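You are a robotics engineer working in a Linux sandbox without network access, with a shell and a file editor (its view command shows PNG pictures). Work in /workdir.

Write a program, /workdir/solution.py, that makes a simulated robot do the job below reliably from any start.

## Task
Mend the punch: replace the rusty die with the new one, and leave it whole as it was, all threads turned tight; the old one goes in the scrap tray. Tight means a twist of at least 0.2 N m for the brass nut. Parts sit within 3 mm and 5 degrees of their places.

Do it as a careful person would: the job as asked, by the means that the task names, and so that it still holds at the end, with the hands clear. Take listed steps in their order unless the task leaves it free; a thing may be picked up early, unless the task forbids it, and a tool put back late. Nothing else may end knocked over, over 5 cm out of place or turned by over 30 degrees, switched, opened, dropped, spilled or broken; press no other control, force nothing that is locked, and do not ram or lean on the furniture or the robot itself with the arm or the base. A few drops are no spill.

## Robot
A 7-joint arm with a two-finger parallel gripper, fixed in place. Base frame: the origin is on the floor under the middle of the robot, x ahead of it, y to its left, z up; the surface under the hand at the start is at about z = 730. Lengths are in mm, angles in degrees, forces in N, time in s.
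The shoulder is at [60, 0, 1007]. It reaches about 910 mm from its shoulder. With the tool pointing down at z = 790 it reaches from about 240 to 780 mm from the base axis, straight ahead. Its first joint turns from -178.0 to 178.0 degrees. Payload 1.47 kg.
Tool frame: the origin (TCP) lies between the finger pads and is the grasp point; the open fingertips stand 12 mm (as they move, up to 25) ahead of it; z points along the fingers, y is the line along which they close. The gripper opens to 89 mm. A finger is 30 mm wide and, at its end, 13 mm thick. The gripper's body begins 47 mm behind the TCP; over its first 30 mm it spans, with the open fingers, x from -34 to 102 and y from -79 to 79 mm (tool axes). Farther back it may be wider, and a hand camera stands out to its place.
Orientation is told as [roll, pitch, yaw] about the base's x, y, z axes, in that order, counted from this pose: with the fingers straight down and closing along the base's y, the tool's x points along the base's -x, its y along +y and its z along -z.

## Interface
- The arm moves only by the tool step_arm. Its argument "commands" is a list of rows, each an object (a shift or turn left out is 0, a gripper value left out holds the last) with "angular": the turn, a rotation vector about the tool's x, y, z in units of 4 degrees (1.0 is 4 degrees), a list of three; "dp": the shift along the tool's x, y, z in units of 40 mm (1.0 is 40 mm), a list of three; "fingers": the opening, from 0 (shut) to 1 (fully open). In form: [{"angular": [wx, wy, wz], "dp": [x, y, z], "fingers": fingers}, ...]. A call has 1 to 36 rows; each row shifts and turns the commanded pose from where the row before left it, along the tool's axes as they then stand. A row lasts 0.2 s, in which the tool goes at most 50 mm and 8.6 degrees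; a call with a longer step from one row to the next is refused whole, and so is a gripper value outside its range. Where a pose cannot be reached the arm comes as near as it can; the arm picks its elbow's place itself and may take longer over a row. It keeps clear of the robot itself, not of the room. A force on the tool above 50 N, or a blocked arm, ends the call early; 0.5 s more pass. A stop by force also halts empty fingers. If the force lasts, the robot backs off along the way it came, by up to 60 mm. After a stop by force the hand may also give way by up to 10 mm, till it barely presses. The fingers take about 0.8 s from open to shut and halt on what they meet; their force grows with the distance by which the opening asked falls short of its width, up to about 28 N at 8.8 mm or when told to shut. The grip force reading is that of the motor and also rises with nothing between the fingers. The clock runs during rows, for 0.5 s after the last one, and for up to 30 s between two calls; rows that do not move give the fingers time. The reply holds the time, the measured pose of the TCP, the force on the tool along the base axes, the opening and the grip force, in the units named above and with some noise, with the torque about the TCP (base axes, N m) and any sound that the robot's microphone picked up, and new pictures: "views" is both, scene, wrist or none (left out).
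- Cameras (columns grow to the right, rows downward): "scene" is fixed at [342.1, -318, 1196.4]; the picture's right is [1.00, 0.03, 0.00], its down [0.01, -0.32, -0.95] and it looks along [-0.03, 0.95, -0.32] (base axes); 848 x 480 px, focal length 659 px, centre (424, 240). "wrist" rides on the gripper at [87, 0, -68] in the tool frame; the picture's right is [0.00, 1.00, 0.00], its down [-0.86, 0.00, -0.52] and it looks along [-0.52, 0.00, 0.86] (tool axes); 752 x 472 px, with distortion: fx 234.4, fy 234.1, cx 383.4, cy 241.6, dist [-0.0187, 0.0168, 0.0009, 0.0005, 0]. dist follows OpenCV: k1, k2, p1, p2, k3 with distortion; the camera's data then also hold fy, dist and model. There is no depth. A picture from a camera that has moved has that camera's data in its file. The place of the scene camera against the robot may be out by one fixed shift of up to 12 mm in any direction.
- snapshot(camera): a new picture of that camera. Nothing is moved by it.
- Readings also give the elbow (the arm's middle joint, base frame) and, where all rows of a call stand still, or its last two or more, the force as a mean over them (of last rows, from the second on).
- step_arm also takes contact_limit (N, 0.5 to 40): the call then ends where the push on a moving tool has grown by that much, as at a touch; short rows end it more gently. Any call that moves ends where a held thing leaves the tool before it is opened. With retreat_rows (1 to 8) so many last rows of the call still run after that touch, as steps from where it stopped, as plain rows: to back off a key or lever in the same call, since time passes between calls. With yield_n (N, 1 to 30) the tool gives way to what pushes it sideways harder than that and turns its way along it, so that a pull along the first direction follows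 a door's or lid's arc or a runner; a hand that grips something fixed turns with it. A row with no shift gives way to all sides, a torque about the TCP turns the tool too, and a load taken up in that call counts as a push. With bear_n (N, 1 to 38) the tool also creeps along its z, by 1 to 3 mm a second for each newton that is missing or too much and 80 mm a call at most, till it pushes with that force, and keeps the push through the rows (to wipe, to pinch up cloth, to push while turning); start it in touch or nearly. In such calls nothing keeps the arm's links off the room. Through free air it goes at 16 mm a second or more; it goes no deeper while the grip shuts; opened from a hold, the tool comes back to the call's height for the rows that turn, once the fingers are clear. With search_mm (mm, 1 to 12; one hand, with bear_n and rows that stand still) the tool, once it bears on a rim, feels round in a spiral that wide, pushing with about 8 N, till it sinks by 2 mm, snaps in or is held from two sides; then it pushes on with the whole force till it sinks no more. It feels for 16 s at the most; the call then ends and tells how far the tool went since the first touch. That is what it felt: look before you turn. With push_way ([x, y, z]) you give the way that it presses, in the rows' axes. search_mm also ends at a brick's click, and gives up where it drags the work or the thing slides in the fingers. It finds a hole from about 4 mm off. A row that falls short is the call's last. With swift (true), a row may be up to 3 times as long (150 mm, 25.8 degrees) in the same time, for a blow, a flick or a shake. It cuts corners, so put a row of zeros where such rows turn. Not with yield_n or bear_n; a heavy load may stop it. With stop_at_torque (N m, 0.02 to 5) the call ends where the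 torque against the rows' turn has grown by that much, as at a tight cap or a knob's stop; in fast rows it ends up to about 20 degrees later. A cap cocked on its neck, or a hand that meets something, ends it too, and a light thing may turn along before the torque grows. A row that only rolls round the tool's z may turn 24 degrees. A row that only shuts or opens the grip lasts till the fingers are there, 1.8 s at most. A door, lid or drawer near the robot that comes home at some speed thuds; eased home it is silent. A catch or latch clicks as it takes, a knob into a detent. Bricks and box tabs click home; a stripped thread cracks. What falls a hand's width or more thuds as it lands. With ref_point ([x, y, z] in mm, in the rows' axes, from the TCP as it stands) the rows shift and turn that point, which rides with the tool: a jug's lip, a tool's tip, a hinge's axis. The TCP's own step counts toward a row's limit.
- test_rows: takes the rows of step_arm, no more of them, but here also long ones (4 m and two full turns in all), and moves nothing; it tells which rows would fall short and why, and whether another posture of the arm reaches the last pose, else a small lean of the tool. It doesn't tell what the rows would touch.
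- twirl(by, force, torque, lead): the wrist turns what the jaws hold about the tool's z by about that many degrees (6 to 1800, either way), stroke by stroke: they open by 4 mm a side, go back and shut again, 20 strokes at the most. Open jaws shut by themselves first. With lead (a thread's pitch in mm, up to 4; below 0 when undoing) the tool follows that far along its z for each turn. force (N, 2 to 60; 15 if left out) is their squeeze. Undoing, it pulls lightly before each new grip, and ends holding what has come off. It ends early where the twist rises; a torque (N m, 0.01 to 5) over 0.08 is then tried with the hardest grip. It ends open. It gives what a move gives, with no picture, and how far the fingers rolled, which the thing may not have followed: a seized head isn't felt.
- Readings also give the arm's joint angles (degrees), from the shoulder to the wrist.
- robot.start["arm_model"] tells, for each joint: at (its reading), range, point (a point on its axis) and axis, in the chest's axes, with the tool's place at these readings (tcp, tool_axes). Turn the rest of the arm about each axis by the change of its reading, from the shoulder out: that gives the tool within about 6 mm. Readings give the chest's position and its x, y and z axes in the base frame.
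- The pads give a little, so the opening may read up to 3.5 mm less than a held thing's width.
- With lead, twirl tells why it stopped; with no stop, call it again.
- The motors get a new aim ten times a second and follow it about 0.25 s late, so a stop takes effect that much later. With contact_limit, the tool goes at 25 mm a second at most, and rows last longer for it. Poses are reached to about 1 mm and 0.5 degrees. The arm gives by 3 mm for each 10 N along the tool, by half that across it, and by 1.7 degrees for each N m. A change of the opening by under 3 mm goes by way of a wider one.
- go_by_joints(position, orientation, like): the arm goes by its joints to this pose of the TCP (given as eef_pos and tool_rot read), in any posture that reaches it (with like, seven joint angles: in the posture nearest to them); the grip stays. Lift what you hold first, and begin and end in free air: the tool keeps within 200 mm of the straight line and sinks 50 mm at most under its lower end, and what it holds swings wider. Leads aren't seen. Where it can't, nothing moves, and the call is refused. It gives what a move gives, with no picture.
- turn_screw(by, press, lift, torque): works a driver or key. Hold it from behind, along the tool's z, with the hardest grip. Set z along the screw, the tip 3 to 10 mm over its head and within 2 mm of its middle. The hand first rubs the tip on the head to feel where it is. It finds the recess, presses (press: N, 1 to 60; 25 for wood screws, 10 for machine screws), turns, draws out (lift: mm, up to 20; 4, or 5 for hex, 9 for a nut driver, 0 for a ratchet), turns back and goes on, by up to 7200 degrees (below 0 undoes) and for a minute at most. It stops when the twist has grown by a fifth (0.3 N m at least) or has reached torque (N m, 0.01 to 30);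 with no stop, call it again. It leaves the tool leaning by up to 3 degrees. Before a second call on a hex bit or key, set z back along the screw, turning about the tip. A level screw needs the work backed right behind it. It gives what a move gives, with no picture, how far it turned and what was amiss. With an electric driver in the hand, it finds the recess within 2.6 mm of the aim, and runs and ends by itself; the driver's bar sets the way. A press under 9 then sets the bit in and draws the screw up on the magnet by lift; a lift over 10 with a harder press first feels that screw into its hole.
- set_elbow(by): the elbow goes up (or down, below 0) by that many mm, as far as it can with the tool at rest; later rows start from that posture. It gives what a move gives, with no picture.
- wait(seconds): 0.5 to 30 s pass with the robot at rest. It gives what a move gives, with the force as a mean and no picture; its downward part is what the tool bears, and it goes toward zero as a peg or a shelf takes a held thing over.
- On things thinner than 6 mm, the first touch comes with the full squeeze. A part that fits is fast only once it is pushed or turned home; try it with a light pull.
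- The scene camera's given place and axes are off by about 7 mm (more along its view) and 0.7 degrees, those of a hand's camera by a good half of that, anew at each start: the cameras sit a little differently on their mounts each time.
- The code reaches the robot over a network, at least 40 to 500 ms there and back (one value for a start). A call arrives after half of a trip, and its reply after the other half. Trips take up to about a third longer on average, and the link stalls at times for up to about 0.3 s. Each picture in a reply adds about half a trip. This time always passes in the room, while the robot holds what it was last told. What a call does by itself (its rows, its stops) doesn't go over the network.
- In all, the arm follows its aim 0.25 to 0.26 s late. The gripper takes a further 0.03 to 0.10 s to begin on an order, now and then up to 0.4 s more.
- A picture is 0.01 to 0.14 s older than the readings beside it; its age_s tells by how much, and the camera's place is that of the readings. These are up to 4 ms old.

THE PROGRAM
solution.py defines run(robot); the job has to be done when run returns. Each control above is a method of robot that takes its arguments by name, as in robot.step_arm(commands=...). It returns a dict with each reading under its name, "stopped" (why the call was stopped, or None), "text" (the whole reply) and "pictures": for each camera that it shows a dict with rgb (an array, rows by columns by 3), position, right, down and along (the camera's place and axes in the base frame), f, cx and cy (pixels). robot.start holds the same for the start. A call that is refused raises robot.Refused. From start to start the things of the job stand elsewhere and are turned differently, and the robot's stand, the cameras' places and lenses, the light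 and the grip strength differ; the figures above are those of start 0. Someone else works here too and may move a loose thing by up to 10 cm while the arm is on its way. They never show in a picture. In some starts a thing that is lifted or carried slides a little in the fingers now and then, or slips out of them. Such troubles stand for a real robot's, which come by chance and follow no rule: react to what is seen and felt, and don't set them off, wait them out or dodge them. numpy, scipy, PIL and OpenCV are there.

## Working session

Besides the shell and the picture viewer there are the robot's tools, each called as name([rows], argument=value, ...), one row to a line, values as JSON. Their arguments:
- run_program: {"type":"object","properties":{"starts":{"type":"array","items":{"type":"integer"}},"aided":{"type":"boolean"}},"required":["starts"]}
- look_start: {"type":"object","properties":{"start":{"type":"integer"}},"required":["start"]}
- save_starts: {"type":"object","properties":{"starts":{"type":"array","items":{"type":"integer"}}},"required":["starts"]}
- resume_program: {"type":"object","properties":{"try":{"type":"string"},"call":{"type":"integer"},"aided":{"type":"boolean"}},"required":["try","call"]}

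Start 0 reads:
clock: 0.0
eef_pos: [125.7, 350.1, 1043.2]
tool_rot: [0.0, 0.0, 0.0]
force: [0.7, -0.1, 0.1]
torque: [0.01, 0.01, 0.01]
gripper_width: 88.6
finger_force: 0.2
joint angles: [79.5, -23.9, -0.1, 127.7, 0.0, 76.3, -100.6]
elbow: [48.0, -70.0, 1297.0]
chest position: [-0.0, -0.0, 1007.0]
chest axes: [[1.0, 0.0002, 0.0], [-0.0002, 1.0, 0.0], [0.0, 0.0, 1.0]]
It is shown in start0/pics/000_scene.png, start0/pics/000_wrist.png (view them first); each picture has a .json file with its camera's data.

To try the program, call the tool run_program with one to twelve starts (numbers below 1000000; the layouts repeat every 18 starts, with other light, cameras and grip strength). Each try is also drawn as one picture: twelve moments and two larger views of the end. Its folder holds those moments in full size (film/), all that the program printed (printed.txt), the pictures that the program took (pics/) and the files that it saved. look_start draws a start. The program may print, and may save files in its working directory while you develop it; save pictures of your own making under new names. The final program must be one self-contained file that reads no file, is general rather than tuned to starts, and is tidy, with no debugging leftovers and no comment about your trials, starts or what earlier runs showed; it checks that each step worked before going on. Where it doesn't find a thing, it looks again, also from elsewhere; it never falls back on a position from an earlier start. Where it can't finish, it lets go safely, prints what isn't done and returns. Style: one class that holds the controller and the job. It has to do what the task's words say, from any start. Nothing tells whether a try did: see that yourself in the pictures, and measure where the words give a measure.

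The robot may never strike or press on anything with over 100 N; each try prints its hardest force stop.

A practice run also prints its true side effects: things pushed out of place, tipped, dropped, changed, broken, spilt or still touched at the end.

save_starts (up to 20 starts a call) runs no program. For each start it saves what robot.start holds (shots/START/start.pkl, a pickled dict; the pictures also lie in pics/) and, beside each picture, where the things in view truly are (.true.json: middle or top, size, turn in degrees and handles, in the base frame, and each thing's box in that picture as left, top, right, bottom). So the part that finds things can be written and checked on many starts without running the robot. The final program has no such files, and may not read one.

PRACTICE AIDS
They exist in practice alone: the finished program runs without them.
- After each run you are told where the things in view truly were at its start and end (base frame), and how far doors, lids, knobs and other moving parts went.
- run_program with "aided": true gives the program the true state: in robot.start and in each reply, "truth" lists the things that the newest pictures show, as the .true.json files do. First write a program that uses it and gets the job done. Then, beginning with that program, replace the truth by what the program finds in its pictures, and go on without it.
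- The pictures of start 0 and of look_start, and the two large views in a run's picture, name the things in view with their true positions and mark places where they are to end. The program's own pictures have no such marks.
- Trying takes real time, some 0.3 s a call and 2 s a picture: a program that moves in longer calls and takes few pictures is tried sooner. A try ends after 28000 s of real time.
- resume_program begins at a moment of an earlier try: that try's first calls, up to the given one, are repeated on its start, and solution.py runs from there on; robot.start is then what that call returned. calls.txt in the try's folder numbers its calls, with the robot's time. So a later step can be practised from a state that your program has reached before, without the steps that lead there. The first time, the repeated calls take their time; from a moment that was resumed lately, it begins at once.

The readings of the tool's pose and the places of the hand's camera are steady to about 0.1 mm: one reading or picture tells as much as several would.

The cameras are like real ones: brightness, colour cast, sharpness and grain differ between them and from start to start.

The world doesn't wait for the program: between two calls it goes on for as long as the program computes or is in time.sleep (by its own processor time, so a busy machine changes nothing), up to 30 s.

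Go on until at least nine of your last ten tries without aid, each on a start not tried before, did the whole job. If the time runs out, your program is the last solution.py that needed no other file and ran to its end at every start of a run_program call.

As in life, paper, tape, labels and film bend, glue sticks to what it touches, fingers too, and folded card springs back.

```bash
cd /workdir; ls -laR . | head -50; cat start0/pics/*.json
```

```text
.:
total 16
drwxr-xr-x  4 agent agent 4096 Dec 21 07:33 .
drwxr-xr-x 22 root  root  4096 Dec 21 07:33 ..
drwxr-xr-x  2 agent agent 4096 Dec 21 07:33 pics
drwxr-xr-x  3 agent agent 4096 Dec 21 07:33 start0

./pics:
total 8
drwxr-xr-x 2 agent agent 4096 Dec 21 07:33 .
drwxr-xr-x 4 agent agent 4096 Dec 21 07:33 ..

./start0:
total 12
drwxr-xr-x 3 agent agent 4096 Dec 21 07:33 .
drwxr-xr-x 4 agent agent 4096 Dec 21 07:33 ..
drwxr-xr-x 2 agent agent 4096 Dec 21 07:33 pics

./start0/pics:
total 976
drwxr-xr-x 2 agent agent   4096 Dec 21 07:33 .
drwxr-xr-x 3 agent agent   4096 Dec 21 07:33 ..
-rw-r--r-- 1 agent agent    196 Jan  1  1970 000_scene.json
-rw-r--r-- 1 agent agent 534544 Jan  1  1970 000_scene.png
-rw-r--r-- 1 agent agent    272 Jan  1  1970 000_wrist.json
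-rw-r--r-- 1 agent agent 442873 Jan  1  1970 000_wrist.png
{"position": [342.1, -318.0, 1196.4], "right": [0.9996, 0.0274, 0.0], "down": [0.0087, -0.3192, -0.9477], "along": [-0.0259, 0.9473, -0.3193], "f": 659.4, "cx": 424.0, "cy": 240.0, "age_s": 0.127}{"position": [39.0, 349.6, 1110.1], "right": [-0.0005, 1.0, -0.0009], "down": [0.8564, 0.0009, 0.5164], "along": [0.5164, -0.0004, -0.8564], "f": 234.4, "cx": 383.4, "cy": 241.6, "fy": 234.1, "dist": [-0.0187, 0.0168, 0.0009, 0.0005, 0], "model": "radial", "age_s": 0.124}
```

View /workdir/start0/pics/000_scene.png

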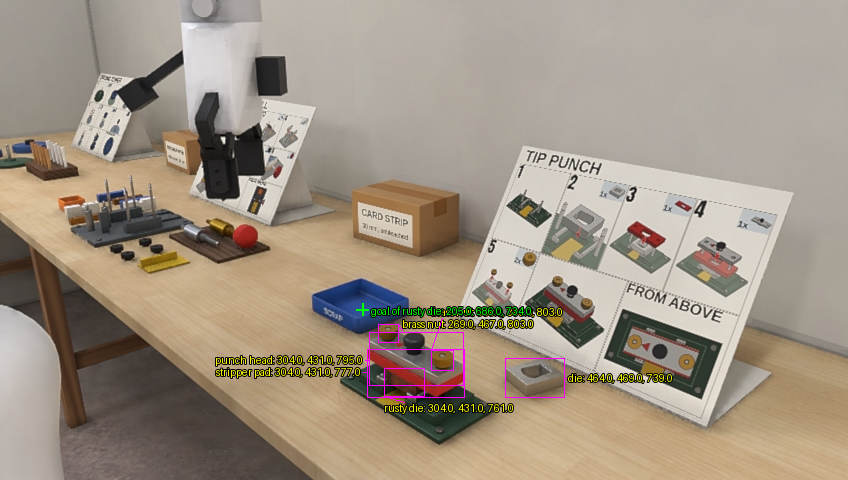

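View /workdir/start0/pics/000_wrist.png

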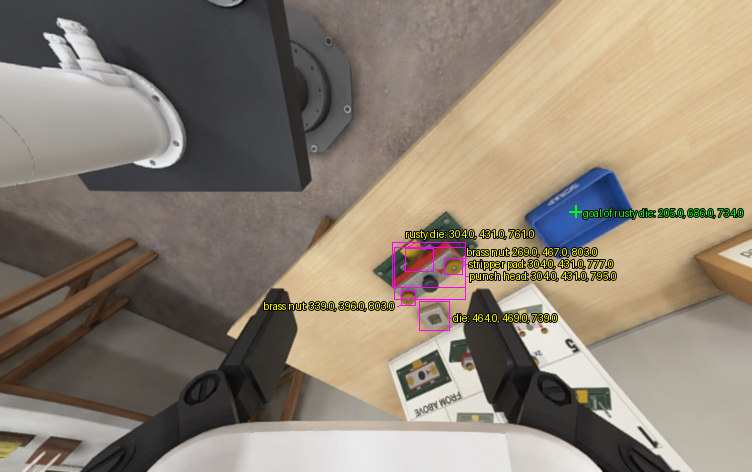

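save_starts(starts=[0,1,2,3,4,5,6,7,8,9,10,11,12,13,14,15,16,17])

```text
shots/0: start.pkl, pics/000_scene.true.json, pics/000_wrist.true.json
shots/1: start.pkl, pics/000_scene.true.json, pics/000_wrist.true.json
shots/2: start.pkl, pics/000_scene.true.json, pics/000_wrist.true.json
shots/3: start.pkl, pics/000_scene.true.json, pics/000_wrist.true.json
shots/4: start.pkl, pics/000_scene.true.json, pics/000_wrist.true.json
shots/5: start.pkl, pics/000_scene.true.json, pics/000_wrist.true.json
shots/6: start.pkl, pics/000_scene.true.json, pics/000_wrist.true.json
shots/7: start.pkl, pics/000_scene.true.json, pics/000_wrist.true.json
shots/8: start.pkl, pics/000_scene.true.json, pics/000_wrist.true.json
shots/9: start.pkl, pics/000_scene.true.json, pics/000_wrist.true.json
shots/10: start.pkl, pics/000_scene.true.json, pics/000_wrist.true.json
shots/11: start.pkl, pics/000_scene.true.json, pics/000_wrist.true.json
shots/12: start.pkl, pics/000_scene.true.json, pics/000_wrist.true.json
shots/13: start.pkl, pics/000_scene.true.json, pics/000_wrist.true.json
shots/14: start.pkl, pics/000_scene.true.json, pics/000_wrist.true.json
shots/15: start.pkl, pics/000_scene.true.json, pics/000_wrist.true.json
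shots/16: start.pkl, pics/000_scene.true.json, pics/000_wrist.true.json
shots/17: start.pkl, pics/000_scene.true.json, pics/000_wrist.true.json
```

```bash
cd /workdir; nproc; free -g; python3 -c "import cv2,scipy,numpy,sys;print(cv2.__version__,scipy.__version__,numpy.__version__,sys.version)"; pip list 2>/dev/null
```

```text
2
               total        used        free      shared  buff/cache   available
Mem:               3           0           3           0           0           3
Swap:              0           0           0
4.12.0 1.16.1 2.3.5 3.13.15 (main, Aug  5 2026, 12:25:43) [GCC 15.3.0]
```

```bash
cd /workdir; cat shots/0/pics/*.true.json; echo; python3 -c "
import pickle
s=pickle.load(open('shots/0/start.pkl','rb'))
for k,v in s.items():
    if k=='pictures':
        for c,p in v.items(): print(c,{a:(b if a!='rgb' else b.shape) for a,b in p.items()})
    else: print(k,repr(v))
"; ls shots/0/pics pics
```

```text
{"time_s": 0.0, "things": [{"name": "die", "centre": [464.0, 469.0, 739.0], "size": [60.0, 50.0, 18.0], "yaw": -152.0, "tilt": 0, "foot_top_z": [730.0, 748.0], "box": [505, 358, 564, 397]}, {"name": "stripper pad", "centre": [304.0, 431.0, 777.0], "size": [128.0, 50.0, 14.0], "yaw": -45.0, "tilt": 0, "foot_top_z": [770.0, 784.0], "box": [367, 349, 464, 397]}, {"name": "punch head", "centre": [304.0, 431.0, 795.0], "size": [128.0, 44.0, 45.0], "yaw": -45.0, "tilt": 0, "foot_top_z": [773.0, 818.0], "box": [369, 332, 463, 385]}, {"name": "brass nut", "centre": [269.0, 467.0, 803.0], "size": [27.0, 27.0, 15.0], "yaw": -45.0, "tilt": 0, "foot_top_z": [796.0, 811.0], "box": [378, 324, 398, 342]}, {"name": "brass nut", "centre": [339.0, 396.0, 803.0], "size": [27.0, 27.0, 15.0], "yaw": -45.0, "tilt": 0, "foot_top_z": [796.0, 811.0], "box": [431, 350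, 453, 370]}, {"name": "rusty die", "centre": [304.0, 431.0, 761.0], "size": [60.0, 50.0, 18.0], "yaw": -45.0, "tilt": 0, "foot_top_z": [752.0, 770.0], "box": [384, 368, 424, 396]}, {"name": "scrap tray", "top": [205.0, 686.0, 734.0], "size": [120.0, 100.0], "yaw": -45.0}]}{"time_s": 0.0, "things": [{"name": "die", "centre": [464.0, 469.0, 739.0], "size": [60.0, 50.0, 18.0], "yaw": -152.0, "tilt": 0, "foot_top_z": [730.0, 748.0], "box": [419, 301, 449, 330]}, {"name": "stripper pad", "centre": [304.0, 431.0, 777.0], "size": [128.0, 50.0, 14.0], "yaw": -45.0, "tilt": 0, "foot_top_z": [770.0, 784.0], "box": [392, 242, 465, 287]}, {"name": "punch head", "centre": [304.0, 431.0, 795.0], "size": [128.0, 44.0, 45.0], "yaw": -45.0, "tilt": 0, "foot_top_z": [773.0, 818.0], "box": [394, 247, 465, 299]}, {"name": "brass nut", "centre": [269.0, 467.0, 803.0], "size": [27.0, 27.0, 15.0], "yaw": -45.0, "tilt": 0, "foot_top_z": [796.0, 811.0], "box": [444, 258, 462, 274]}, {"name": "brass nut", "centre": [339.0, 396.0, 803.0], "size": [27.0, 27.0, 15.0], "yaw": -45.0, "tilt": 0, "foot_top_z": [796.0, 811.0], "box": [401, 290, 415, 305]}, {"name": "rusty die", "centre": [304.0, 431.0, 761.0], "size": [60.0, 50.0, 18.0], "yaw": -45.0, "tilt": 0, "foot_top_z": [752.0, 770.0], "box": [405, 248, 433, 271]}, {"name": "scrap tray", "top": [205.0, 686.0, 734.0], "size": [120.0, 100.0], "yaw": -45.0}]}
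stopped None
text 'clock: 0.0\neef_pos: [125.7, 350.1, 1043.2]\ntool_rot: [0.0, 0.0, 0.0]\nforce: [0.7, -0.1, 0.1]\ntorque: [0.01, 0.01, 0.01]\ngripper_width: 88.6\nfinger_force: 0.2\njoint angles: [79.5, -23.9, -0.1, 127.7, 0.0, 76.3, -100.6]\nelbow: [48.0, -70.0, 1297.0]\nchest position: [-0.0, -0.0, 1007.0]\nchest axes: [[1.0, 0.0002, 0.0], [-0.0002, 1.0, 0.0], [0.0, 0.0, 1.0]]'
clock 0.0
eef_pos [125.7, 350.1, 1043.2]
tool_rot [0.0, 0.0, 0.0]
force [0.7, -0.1, 0.1]
torque [0.01, 0.01, 0.01]
gripper_width 88.6
finger_force 0.2
joint angles [79.5, -23.9, -0.1, 127.7, 0.0, 76.3, -100.6]
elbow [48.0, -70.0, 1297.0]
chest position [-0.0, -0.0, 1007.0]
chest axes [[1.0, 0.0002, 0.0], [-0.0002, 1.0, 0.0], [0.0, 0.0, 1.0]]
scene {'position': array([ 342.1, -318. , 1196.4]), 'right': array([0.9996, 0.0274, 0.    ]), 'down': array([ 0.0087, -0.3192, -0.9477]), 'along': array([-0.0259,  0.9473, -0.3193]), 'f': 659.4, 'cx': 424.0, 'cy': 240.0, 'age_s': 0.127, 'rgb': (480, 848, 3)}
wrist {'position': array([  39. ,  349.6, 1110.1]), 'right': array([-5.e-04,  1.e+00, -9.e-04]), 'down': array([0.8564, 0.0009, 0.5164]), 'along': array([ 5.164e-01, -4.000e-04, -8.564e-01]), 'f': 234.4, 'cx': 383.4, 'cy': 241.6, 'fy': 234.1, 'dist': array([-0.0187,  0.0168,  0.0009,  0.0005,  0.    ]), 'model': 'radial', 'age_s': 0.124, 'rgb': (472, 752, 3)}
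arm_model {'at': [79.5, -23.94, -0.11, 127.68, -0.05, 76.27, -100.6], 'range': [[-175.0, 175.0], [-116.0, 118.0], [-175.0, 175.0], [-3.0, 181.0], [-175.0, 175.0], [-95.0, 178.0], [-175.0, 175.0]], 'point': [[60.0, 0.0, 0.0], [60.0, 0.0, 0.0], [38.3, -116.9, 267.8], [47.2, -69.8, 289.1], [111.7, 275.4, 283.1], [111.7, 275.4, 283.1], [125.7, 350.1, 186.1]], 'axis': [[0.0, 0.0, 1.0], [-0.9832, 0.1823, 0.0], [-0.074, -0.399, 0.9139], [-0.9829, 0.1839, 0.0007], [0.1785, 0.9549, -0.2374], [-0.983, 0.1837, -0.0001], [0.0001, -0.0001, -1.0]], 'slides': [False, False, False, False, False, False, False], 'tcp': [125.7, 350.0, 36.3], 'tool_axes': [[-1.0, -0.0003, -0.0001], [-0.0003, 1.0, -0.0001], [0.0001, -0.0001, -1.0]]}
pics:

shots/0/pics:
000_scene.json
000_scene.png
000_scene.true.json
000_wrist.json
000_wrist.png
000_wrist.true.json
```

```bash
cd /workdir; mkdir -p v; python3 -c "
import pickle,cv2,numpy as np
for cam in ['scene','wrist']:
  for part in range(2):
    ims=[]
    for i in range(part*9,part*9+9):
        s=pickle.load(open(f'shots/{i}/start.pkl','rb'))
        im=s['pictures'][cam]['rgb'][:,:,::-1].copy()
        im=cv2.resize(im,(636,360) if cam=='scene' else (602,378),interpolation=cv2.INTER_AREA)
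        cv2.putText(im,str(i),(5,25),0,0.8,(0,0,255),2)
        ims.append(im)
    cv2.imwrite(f'v/{cam}{part}.png',np.vstack([np.hstack(ims[r*3:r*3+3]) for r in range(3)]))
"
```

```text
(no output)
```

View /workdir/v/scene0.png

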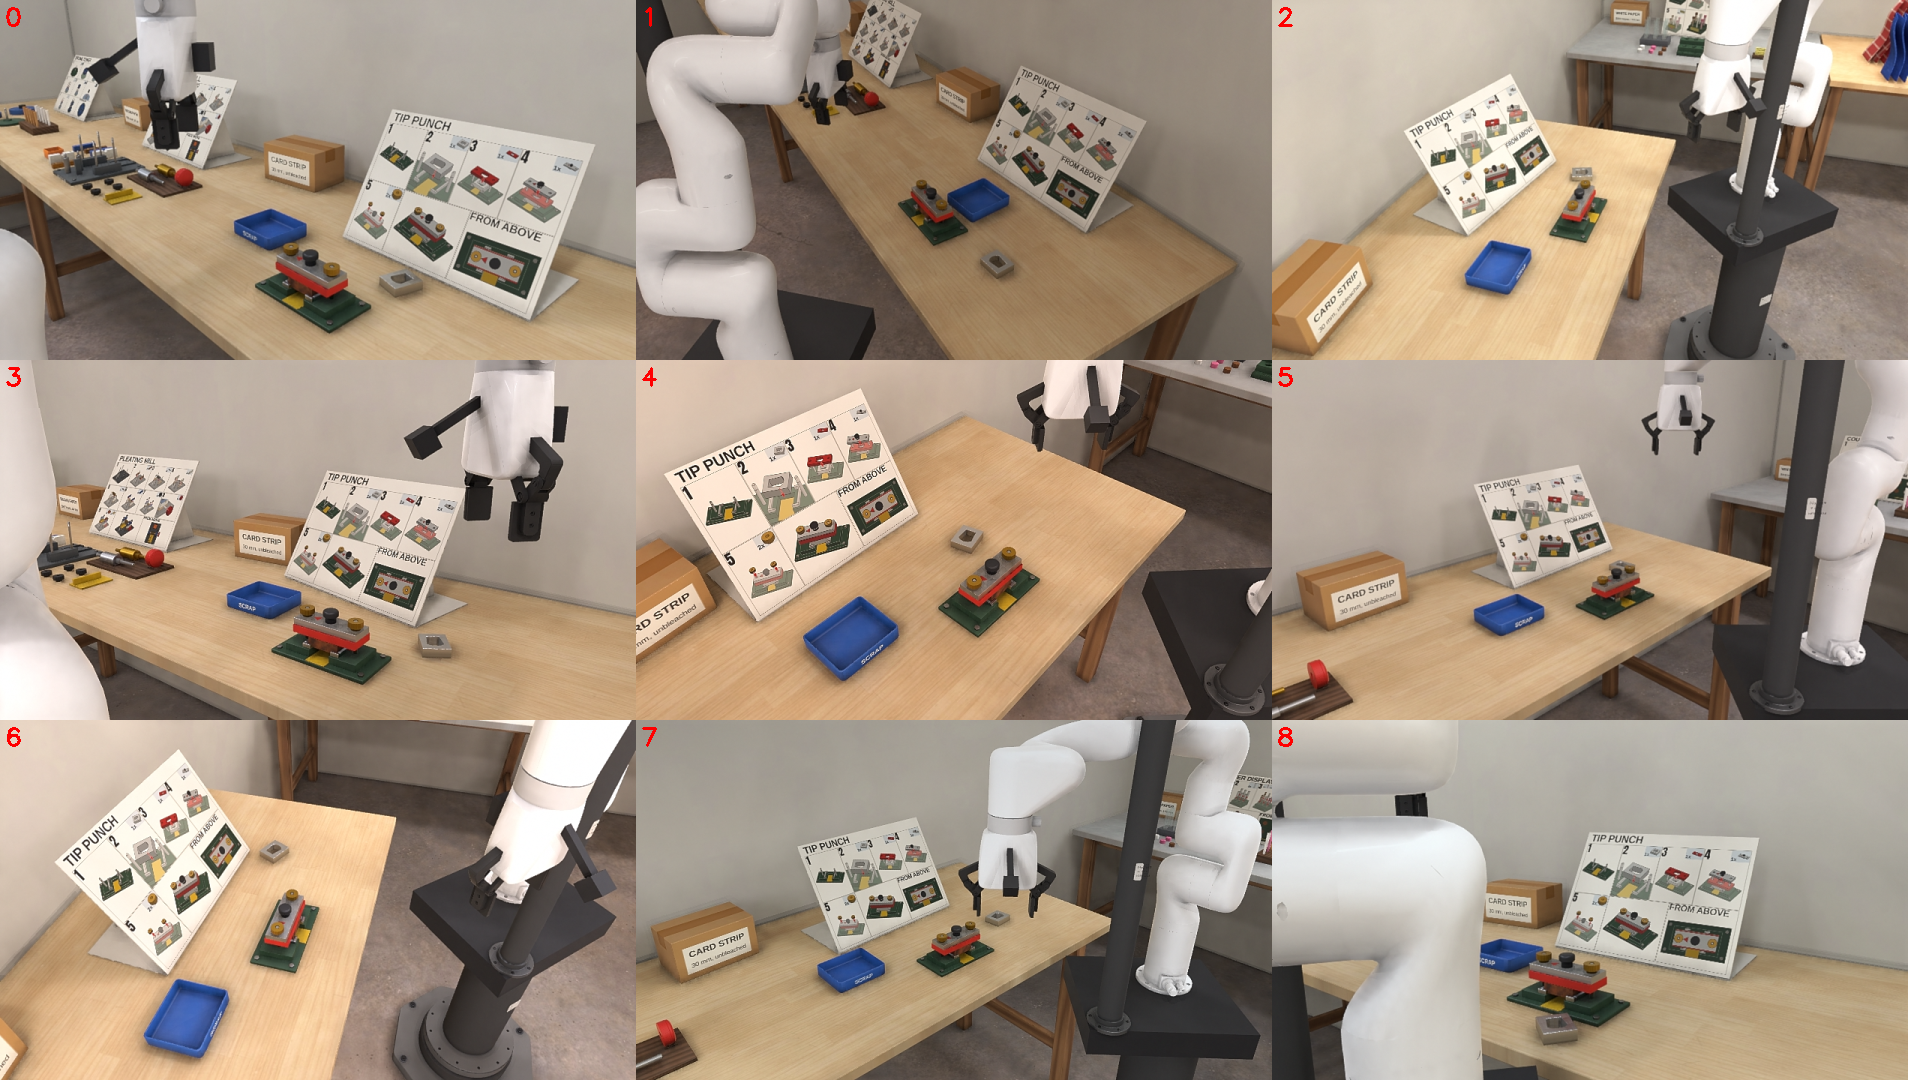

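View /workdir/v/wrist0.png

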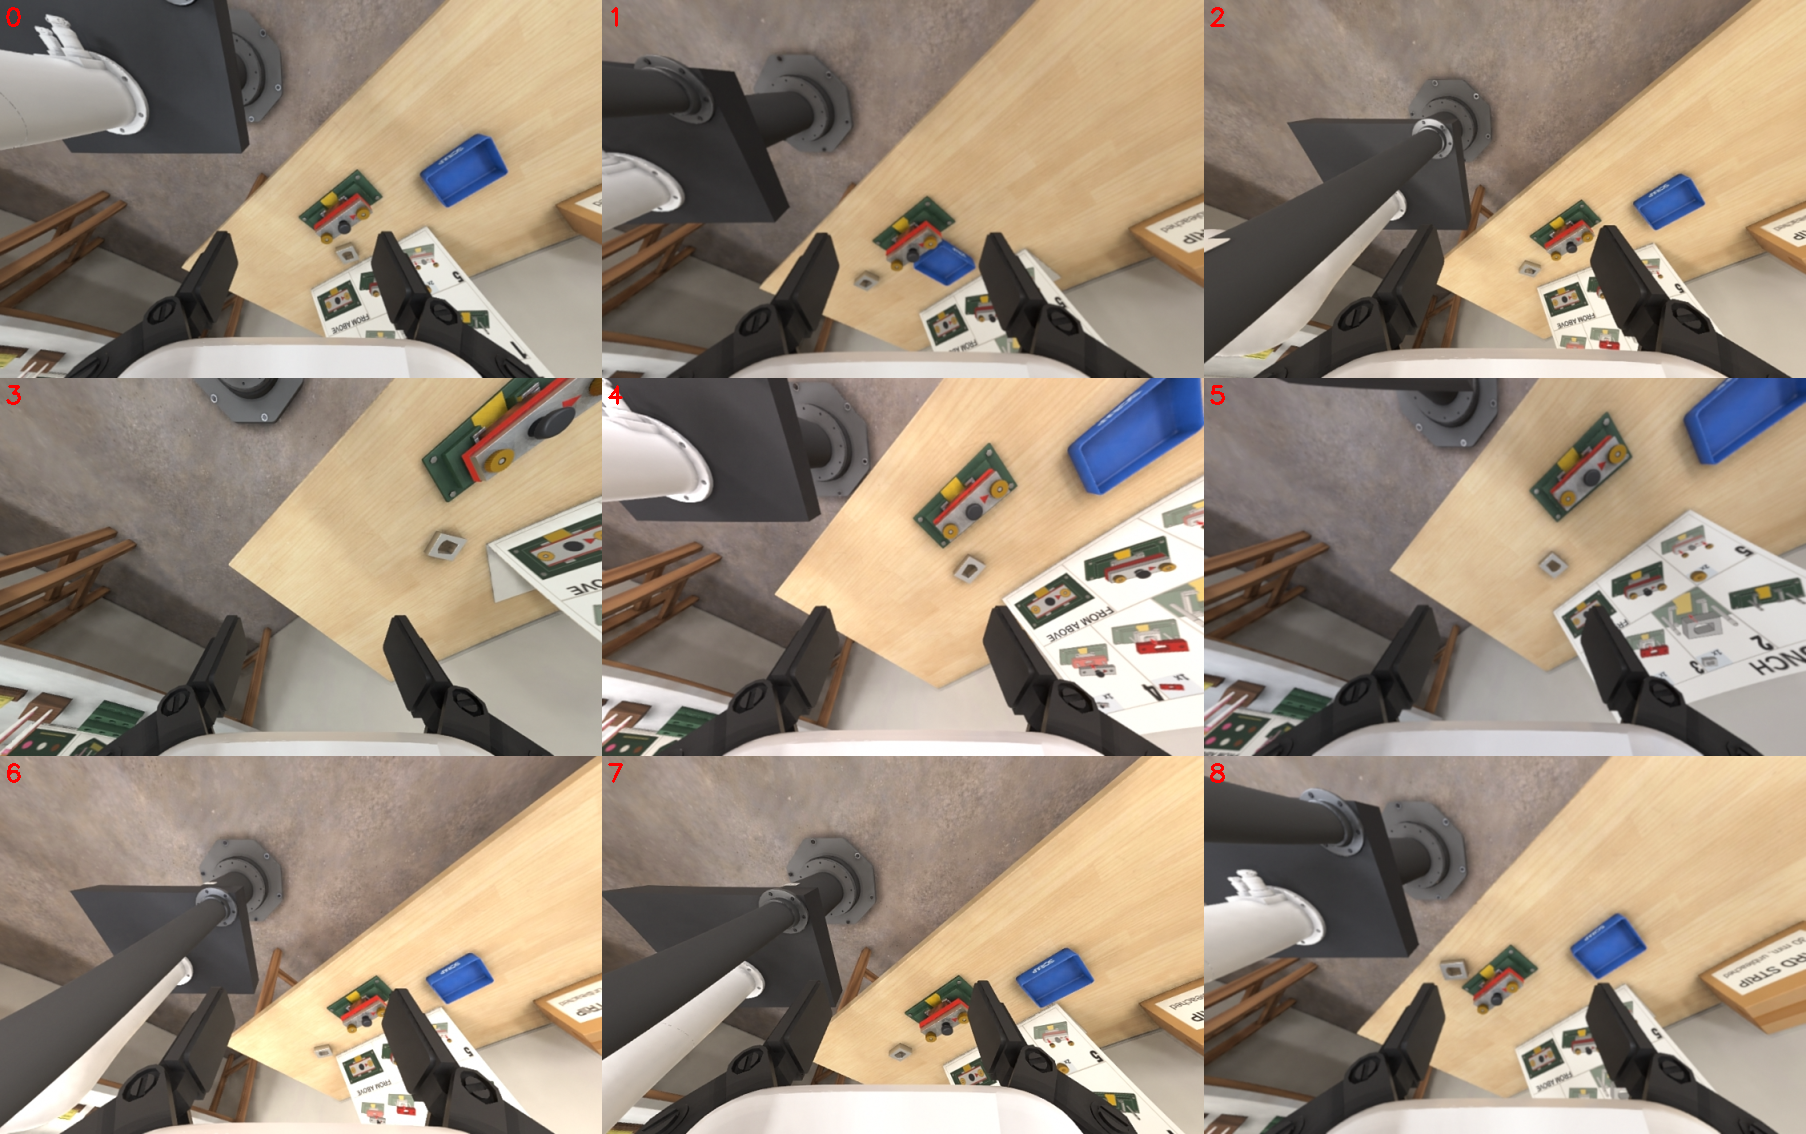

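```bash
cd /workdir; python3 -c "
import json,pickle,numpy as np
for i in range(18):
    s=pickle.load(open(f'shots/{i}/start.pkl','rb'))
    T={}
    for c in ['scene','wrist']:
      for t in json.load(open(f'shots/{i}/pics/000_{c}.true.json'))['things']:
        T[(t['name'],tuple(t.get('centre',t.get('top'))))]=t
    print(i,s['eef_pos'],s['tool_rot'],s['joint angles'],s['chest position'], s['scene']['position'],s['wrist']['f'])
    for k,t in T.items(): print('    ',k,t['size'],t['yaw'],t.get('tilt'))
"
```

```text
Traceback (most recent call last):
  File "<string>", line 9, in <module>
    print(i,s['eef_pos'],s['tool_rot'],s['joint angles'],s['chest position'], s['scene']['position'],s['wrist']['f'])
                                                                              ~^^^^^^^^^
KeyError: 'scene'
```

```bash
cd /workdir; python3 -c "
import json,pickle,numpy as np
for i in range(18):
    s=pickle.load(open(f'shots/{i}/start.pkl','rb'))
    T={}
    for c in ['scene','wrist']:
      for t in json.load(open(f'shots/{i}/pics/000_{c}.true.json'))['things']:
        T[(t['name'],tuple(t.get('centre',t.get('top'))))]=t
    w=s['pictures']['wrist']
    print(i,s['eef_pos'],s['tool_rot'],s['joint angles'],s['chest position'], s['pictures']['scene']['position'],w['f'],w['position']-s['eef_pos'],w['along'],w['rgb'].shape)
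    print('    ','; '.join(f'{k[0]} {k[1]} {t[\"yaw\"]}' for k,t in T.items() if k[0] in ('die','rusty die','scrap tray','punch head')), set(tuple(t['size']) for t in T.values()))
"
```

```text
0 [125.7, 350.1, 1043.2] [0.0, 0.0, 0.0] [79.5, -23.9, -0.1, 127.7, 0.0, 76.3, -100.6] [-0.0, -0.0, 1007.0] [ 342.1 -318.  1196.4] 234.4 [-86.7  -0.5  66.9] [ 5.164e-01 -4.000e-04 -8.564e-01] (472, 752, 3)
     die (464.0, 469.0, 739.0) -152.0; punch head (304.0, 431.0, 795.0) -45.0; rusty die (304.0, 431.0, 761.0) -45.0; scrap tray (205.0, 686.0, 734.0) -45.0 {(120.0, 100.0), (128.0, 44.0, 45.0), (128.0, 50.0, 14.0), (60.0, 50.0, 18.0), (27.0, 27.0, 15.0)}
1 [-31.0, 529.1, 1013.1] [0.0, 0.0, 0.0] [99.5, 11.6, 0.3, 95.0, -0.1, 73.4, -80.2] [0.1, -0.0, 1006.8] [ 470.6 -400.  1532.3] 234.4 [-86.3   0.   66.8] [ 0.5165  0.0009 -0.8563] (472, 752, 3)
     die (387.0, 403.0, 739.0) 139.0; punch head (198.0, 537.0, 795.0) -45.0; rusty die (198.0, 537.0, 761.0) -45.0; scrap tray (302.0, 623.0, 734.0) -130.0; scrap tray (302.0, 623.0, 745.0) -130.0 {(120.0, 100.0), (128.0, 44.0, 45.0), (128.0, 50.0, 14.0), (60.0, 50.0, 18.0), (130.0, 110.0, 30.0), (27.0, 27.0, 15.0)}
2 [-130.4, 347.4, 1092.4] [0.0, 0.0, 0.0] [117.3, -15.8, 1.2, 112.6, 0.3, 83.2, -61.6] [-0.1, -0.0, 1006.9] [-785.3  956.5 1536.3] 234.4 [-86.3   0.   67. ] [ 0.5172  0.0009 -0.8558] (472, 752, 3)
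     die (340.0, 408.0, 739.0) -115.0; punch head (163.0, 502.0, 795.0) -45.0; rusty die (163.0, 502.0, 761.0) -45.0; scrap tray (63.0, 757.0, 734.0) -45.0 {(120.0, 100.0), (128.0, 44.0, 45.0), (128.0, 50.0, 14.0), (60.0, 50.0, 18.0), (27.0, 27.0, 15.0)}
3 [464.9, 243.8, 1036.7] [0.0, 0.0, 0.0] [30.4, -1.3, 0.6, 106.9, 0.0, 74.4, -149.0] [0.0, -0.1, 1007.0] [ 188.4 -237.5 1148.4] 234.4 [-86.9   0.2  66.9] [ 5.164e-01 -7.000e-04 -8.563e-01] (472, 752, 3)
     die (529.0, 530.0, 739.0) -103.0; punch head (339.0, 537.0, 795.0) -45.0; rusty die (339.0, 537.0, 761.0) -45.0; scrap tray (240.0, 792.0, 734.0) -45.0 {(120.0, 100.0), (128.0, 44.0, 45.0), (128.0, 50.0, 14.0), (60.0, 50.0, 18.0), (27.0, 27.0, 15.0)}
4 [132.7, 428.8, 1067.5] [0.0, 0.0, 0.0] [79.1, -8.6, 1.1, 109.8, 0.2, 78.8, -99.8] [-0.1, -0.0, 1006.9] [-511.4  630.9 1452.9] 234.4 [-86.6  -0.2  66.6] [ 5.165e-01  6.000e-04 -8.563e-01] (472, 752, 3)
     die (282.0, 573.0, 739.0) 150.0; punch head (127.0, 537.0, 795.0) -45.0; rusty die (127.0, 537.0, 761.0) -45.0; scrap tray (28.0, 792.0, 734.0) -45.0 {(120.0, 100.0), (128.0, 44.0, 45.0), (128.0, 50.0, 14.0), (60.0, 50.0, 18.0), (27.0, 27.0, 15.0)}
5 [360.7, 290.4, 1107.1] [0.1, -0.1, 0.0] [40.9, -11.4, 2.7, 106.1, 0.5, 85.2, -136.5] [-0.0, 0.1, 1007.1] [-849.9  493.5 1278.6] 234.4 [-86.7   0.1  66.7] [ 0.5178  0.0015 -0.8555] (472, 752, 3)
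     die (519.0, 403.0, 739.0) 50.0; punch head (304.0, 431.0, 795.0) -45.0; rusty die (304.0, 431.0, 761.0) -45.0; scrap tray (205.0, 686.0, 734.0) -45.0 {(120.0, 100.0), (128.0, 44.0, 45.0), (128.0, 50.0, 14.0), (60.0, 50.0, 18.0), (27.0, 27.0, 15.0)}
6 [-155.9, 373.0, 1083.4] [0.0, 0.0, 0.0] [145.3, -10.1, -22.7, 107.8, -3.9, 81.6, -56.6] [0.0, 0.0, 1006.8] [-419.6  804.7 1511.7] 234.4 [-86.7   0.   66.8] [ 5.164e-01 -6.000e-04 -8.563e-01] (472, 752, 3)
     die (461.0, 437.0, 739.0) -70.0; punch head (198.0, 537.0, 795.0) -45.0; rusty die (198.0, 537.0, 761.0) -45.0; scrap tray (99.0, 792.0, 734.0) -45.0 {(120.0, 100.0), (128.0, 44.0, 45.0), (128.0, 50.0, 14.0), (60.0, 50.0, 18.0), (27.0, 27.0, 15.0)}
7 [-140.9, 405.0, 1018.0] [0.0, 0.0, 0.0] [131.9, -5.1, -14.9, 114.1, -1.4, 70.9, -62.5] [-0.0, -0.1, 1007.0] [-943.6  474.4 1402.1] 234.4 [-86.5  -0.5  66.3] [ 0.5166 -0.0012 -0.8562] (472, 752, 3)
     die (378.0, 385.0, 739.0) -40.0; punch head (163.0, 502.0, 795.0) -45.0; rusty die (163.0, 502.0, 761.0) -45.0; scrap tray (64.0, 757.0, 734.0) -45.0 {(120.0, 100.0), (128.0, 44.0, 45.0), (128.0, 50.0, 14.0), (60.0, 50.0, 18.0), (27.0, 27.0, 15.0)}
8 [-1.8, 465.8, 1048.5] [0.0, 0.0, 0.0] [97.3, -1.9, 0.3, 105.7, 0.0, 76.2, -82.4] [0.1, -0.0, 1006.9] [ 132.7 -363.5 1065.8] 234.4 [-86.6  -0.2  66.6] [ 0.5182  0.0011 -0.8553] (472, 752, 3)
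     die (201.0, 321.0, 739.0) -84.0; punch head (233.0, 431.0, 795.0) -45.0; rusty die (233.0, 431.0, 761.0) -45.0; scrap tray (134.0, 686.0, 734.0) -45.0; scrap tray (134.0, 686.0, 745.0) -45.0 {(120.0, 100.0), (128.0, 44.0, 45.0), (128.0, 50.0, 14.0), (60.0, 50.0, 18.0), (130.0, 110.0, 30.0), (27.0, 27.0, 15.0)}
9 [428.7, 148.4, 1004.7] [0.0, 0.0, -0.1] [68.4, -20.7, -40.8, 126.0, -14.2, 70.5, -145.7] [-0.2, 0.1, 1006.9] [ -71.2  808.2 1188.8] 234.4 [-86.6   0.2  66.8] [ 0.5179 -0.0023 -0.8555] (472, 752, 3)
     die (528.0, 102.0, 739.0) -151.0; punch head (420.0, 290.0, 795.0) -90.0; rusty die (420.0, 290.0, 761.0) -90.0; scrap tray (558.0, 238.0, 734.0) -174.0; scrap tray (558.0, 238.0, 745.0) -174.0 {(420.0, 193.0, 265.0), (120.0, 100.0), (128.0, 44.0, 45.0), (128.0, 50.0, 14.0), (60.0, 50.0, 18.0), (130.0, 110.0, 30.0), (27.0, 27.0, 15.0)}
10 [466.3, 32.1, 1058.7] [0.0, 0.0, 0.0] [85.3, -38.4, -59.7, 114.3, -32.5, 87.9, -146.6] [0.1, -0.1, 1006.8] [-219.  1183.5 1271.8] 234.4 [-86.6   0.4  67.2] [ 5.176e-01 -5.000e-04 -8.556e-01] (472, 752, 3)
     die (524.0, 95.0, 739.0) 126.0; punch head (420.0, 240.0, 795.0) -90.0; rusty die (420.0, 240.0, 761.0) -90.0; scrap tray (530.0, 490.0, 734.0) -90.0 {(420.0, 193.0, 265.0), (120.0, 100.0), (128.0, 44.0, 45.0), (128.0, 50.0, 14.0), (60.0, 50.0, 18.0), (27.0, 27.0, 15.0)}
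11 [281.2, 336.9, 1027.8] [0.0, 0.0, 0.0] [56.7, -14.5, 0.0, 122.1, 0.0, 72.5, -123.3] [0.0, 0.0, 1007.0] [ 423.7 -228.  1126.7] 234.4 [-86.3  -0.1  66.6] [ 0.5159 -0.0011 -0.8566] (472, 752, 3)
     die (401.0, 348.0, 739.0) 166.0; punch head (304.0, 502.0, 795.0) -45.0; rusty die (304.0, 502.0, 761.0) -45.0; scrap tray (205.0, 757.0, 734.0) -45.0 {(120.0, 100.0), (128.0, 44.0, 45.0), (128.0, 50.0, 14.0), (60.0, 50.0, 18.0), (27.0, 27.0, 15.0)}
12 [255.1, 358.1, 1077.7] [0.0, 0.0, 0.0] [61.0, -13.8, 0.3, 113.2, 0.1, 80.6, -118.7] [-0.2, 0.1, 1007.2] [-631.1  729.  1041.5] 234.4 [-86.8   0.   67. ] [ 5.150e-01 -3.000e-04 -8.572e-01] (472, 752, 3)
     die (286.0, 609.0, 739.0) 112.0; punch head (198.0, 467.0, 795.0) -45.0; rusty die (198.0, 467.0, 761.0) -45.0; scrap tray (99.0, 721.0, 734.0) -45.0 {(120.0, 100.0), (128.0, 44.0, 45.0), (128.0, 50.0, 14.0), (60.0, 50.0, 18.0), (27.0, 27.0, 15.0)}
13 [-44.9, 453.3, 1073.8] [0.0, 0.0, 0.0] [100.1, -2.7, 2.9, 102.5, 0.1, 80.3, -77.1] [0.1, 0.0, 1006.9] [ 362.8 -415.5 1155.4] 234.4 [-86.5  -0.2  66.8] [ 5.180e-01  7.000e-04 -8.554e-01] (472, 752, 3)
     die (350.0, 172.0, 739.0) 73.0; punch head (269.0, 396.0, 795.0) -45.0; rusty die (269.0, 396.0, 761.0) -45.0; scrap tray (170.0, 651.0, 734.0) -45.0; scrap tray (170.0, 651.0, 745.0) -45.0 {(120.0, 100.0), (128.0, 44.0, 45.0), (128.0, 50.0, 14.0), (60.0, 50.0, 18.0), (130.0, 110.0, 30.0), (27.0, 27.0, 15.0)}
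14 [-79.1, 503.8, 1039.3] [0.0, 0.0, 0.0] [105.0, 8.5, 0.5, 94.7, -0.1, 76.8, -74.5] [0.0, 0.0, 1006.9] [ 272.1 -224.9 1196.4] 234.4 [-87.2  -0.2  66.5] [ 5.161e-01  6.000e-04 -8.566e-01] (472, 752, 3)
     die (497.0, 460.0, 739.0) -28.0; punch head (304.0, 502.0, 795.0) -45.0; rusty die (304.0, 502.0, 761.0) -45.0; scrap tray (205.0, 757.0, 734.0) -45.0 {(120.0, 100.0), (128.0, 44.0, 45.0), (128.0, 50.0, 14.0), (60.0, 50.0, 18.0), (27.0, 27.0, 15.0)}
15 [373.9, 381.2, 1074.7] [0.0, 0.0, 0.0] [49.6, 3.0, 1.0, 95.8, -0.1, 81.2, -129.4] [0.1, -0.0, 1007.3] [-576.5  699.4 1118. ] 234.4 [-86.1  -0.1  66.3] [ 5.168e-01 -2.000e-04 -8.561e-01] (472, 752, 3)
     die (382.0, 280.0, 739.0) -155.0; punch head (233.0, 502.0, 795.0) -45.0; rusty die (233.0, 502.0, 761.0) -45.0; scrap tray (134.0, 757.0, 734.0) -45.0 {(420.0, 193.0, 265.0), (120.0, 100.0), (128.0, 44.0, 45.0), (128.0, 50.0, 14.0), (60.0, 50.0, 18.0), (27.0, 27.0, 15.0)}
16 [291.2, 260.2, 1016.9] [0.0, 0.0, 0.0] [47.5, -25.3, 0.8, 133.1, 0.4, 72.3, -131.9] [-0.1, -0.0, 1006.8] [-131.5 -409.4 1125.5] 234.4 [-87.   -0.1  66.6] [ 5.162e-01 -5.000e-04 -8.564e-01] (472, 752, 3)
     die (488.0, -33.0, 739.0) 80.0; punch head (420.0, 190.0, 795.0) -90.0; rusty die (420.0, 190.0, 761.0) -90.0; scrap tray (530.0, 440.0, 734.0) -90.0; scrap tray (530.0, 440.0, 745.0) -90.0 {(420.0, 193.0, 265.0), (120.0, 100.0), (128.0, 44.0, 45.0), (128.0, 50.0, 14.0), (60.0, 50.0, 18.0), (130.0, 110.0, 30.0), (27.0, 27.0, 15.0)}
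17 [194.8, 365.1, 1051.2] [0.0, 0.0, 0.0] [70.7, -17.5, -0.9, 120.9, -0.3, 76.6, -110.1] [0.0, -0.1, 1007.0] [-516.8  494.5 1133.6] 234.4 [-86.2   0.1  67.2] [ 0.5175  0.001  -0.8557] (472, 752, 3)
     die (594.0, 463.0, 739.0) -118.0; punch head (269.0, 537.0, 795.0) -45.0; rusty die (269.0, 537.0, 761.0) -45.0; scrap tray (170.0, 792.0, 734.0) -45.0 {(120.0, 100.0), (128.0, 44.0, 45.0), (128.0, 50.0, 14.0), (60.0, 50.0, 18.0), (27.0, 27.0, 15.0)}
```

View /workdir/v/scene1.png

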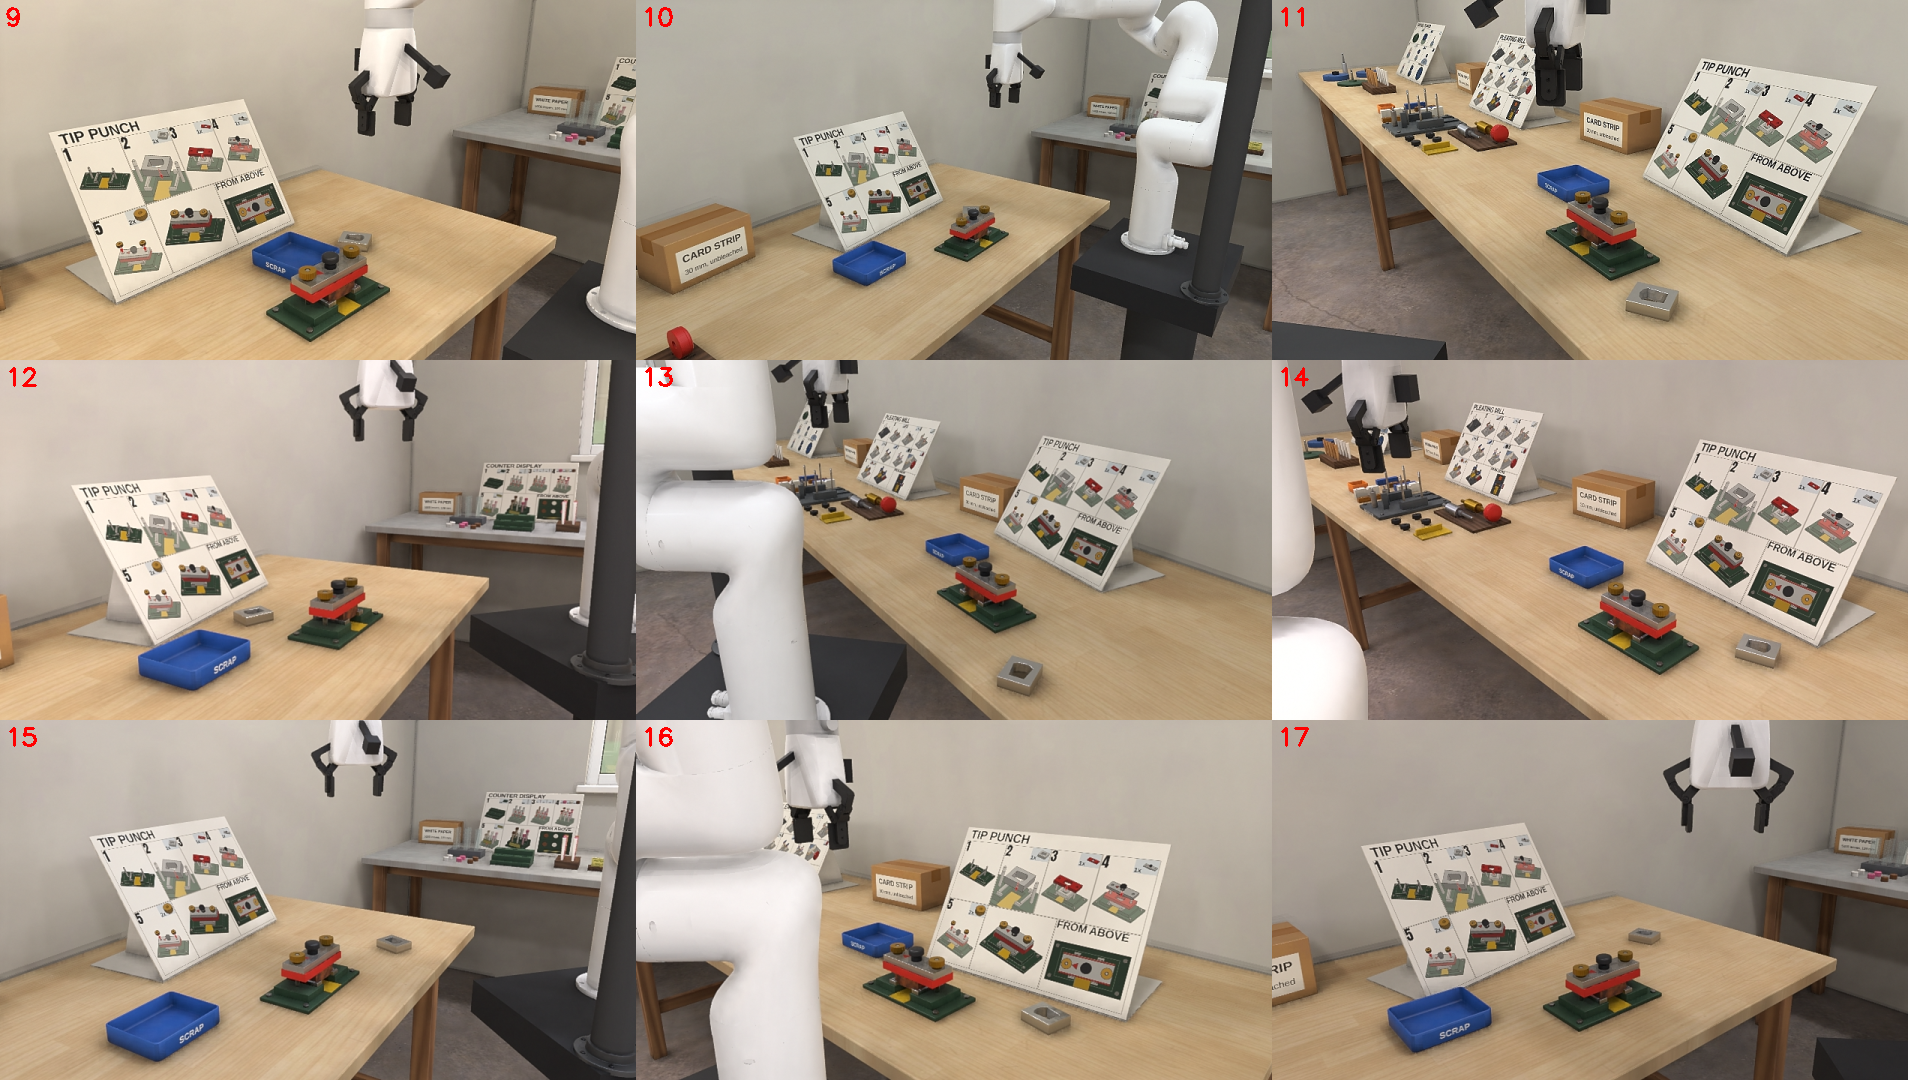

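```bash
cd /workdir; cat > base.py <<'EOF'
import numpy as np, cv2, pickle
from scipy.spatial.transform import Rotation as Rot
R0=np.diag([-1.,1,-1])
def rot_of(rpy): return Rot.from_euler('xyz',rpy,degrees=True).as_matrix()@R0
class Arm:
    def __init__(s,robot):
        s.r=robot; s.last=robot.start; s.n=0
        s.sync(); s.shots=[]
    def sync(s):
        s.p=np.array(s.last['eef_pos'],float); s.R=rot_of(s.last['tool_rot'])
    def rows(s,p,R,step=40,turn=8,fingers=None):
        p=np.array(p,float); rv=Rot.from_matrix(s.R.T@R).as_rotvec(degrees=True)
        n=int(max(1,np.ceil(np.linalg.norm(p-s.p)/step),np.ceil(np.linalg.norm(rv)/turn)))
        out=[];Rc=s.R.copy();d=(p-s.p)/n
        for i in range(n):
            row={'dp':(Rc.T@d/40).tolist(),'angular':(rv/n/4).tolist()}
            if fingers is not None: row['fingers']=fingers
            out.append(row); Rc=Rc@Rot.from_rotvec(rv/n,degrees=True).as_matrix()
        return out
    def go(s,p,R=None,step=40,turn=8,fingers=None,**kw):
        R=s.R if R is None else R
        rows=s.rows(p,R,step,turn,fingers)
        for i in range(0,len(rows),36):
            s.last=s.r.step_arm(commands=rows[i:i+36],**kw)
            if s.last['stopped']: break
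        s.p=np.array(p,float); s.R=R
        if s.last['stopped']: s.sync()
        s.show('go %s'%np.round(p,1))
        return s.last
    def show(s,tag=''):
        l=s.last
        print(tag,'|',l['clock'],l['eef_pos'],l['tool_rot'],'F',l['force'],'T',l['torque'],'w',l['gripper_width'],l['finger_force'],'q',l['joint angles'],'STOP' if l['stopped'] else '',l['stopped'] or '')
        extra=[x for x in l['text'].split('\n') if x.split(':')[0] not in ('clock','eef_pos','tool_rot','force','torque','gripper_width','finger_force','joint angles','elbow','chest position','chest axes')]
        if extra: print('      ',extra)
    def grip(s,f,n=1):
        s.last=s.r.step_arm(commands=[{'fingers':f}]*n); s.show('grip %.2f'%f); return s.last
    def snap(s,cam='wrist',tag=''):
        r=s.r.snapshot(camera=cam); pic=r['pictures'][cam]
        s.shots.append({'tag':tag,'cam':cam,'pic':pic,'truth':r.get('truth'),'eef_pos':s.last['eef_pos'],'tool_rot':s.last['tool_rot']})
        return pic
    def dump(s): pickle.dump(s.shots,open('shots.pkl','wb'))
    def look_pose(s,target,dist,yaw,down):
        # camera looks at target from dist, heading yaw, elevation down (deg below the horizon)
        R=Rot.from_euler('z',yaw,degrees=True).as_matrix()@Rot.from_euler('y',down-58.9,degrees=True).as_matrix()@R0
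        along=R@np.array([-0.517,0,0.856])
        return np.array(target)-along*dist-R@np.array([87,0,-68.]),R
EOF
cat > main.py <<'EOF'
def run(robot):
    a=Arm(robot)
    print(robot.start['truth'])
    c=np.array([304,431,761.]); u=np.array([1,-1,0])/2**.5; v=np.array([1,1,0])/2**.5
    # sheet
    for du in (-110,0,110):
        p,R=a.look_pose(c+v*270+u*du+[0,0,110],210,35,35)
        a.go(p,R); a.snap(tag='sheet')
    p,R=a.look_pose(c+[0,0,20],230,35,45)
    a.go(p+[0,0,60],R);a.go(p,R); a.snap(tag='front')
    a.go(c+[0,0,170],rot_of([0,0,0]))
    a.go(c+[0,0,90],rot_of([0,0,-45])); a.snap(tag='top')
    a.go(c+[0,0,90],rot_of([0,0,-135])); a.snap(tag='top')
    a.go(c+[0,0,140],rot_of([0,0,-135]))
    a.go([464,469,880],rot_of([0,0,-45])); a.snap(tag='die')
    a.go([464,469,780],rot_of([0,0,-45])); a.snap(tag='die')
    a.go([464,469,880],rot_of([0,0,-45]))
    a.dump()
EOF
cat base.py main.py > solution.py
```

```text
(no output)
```

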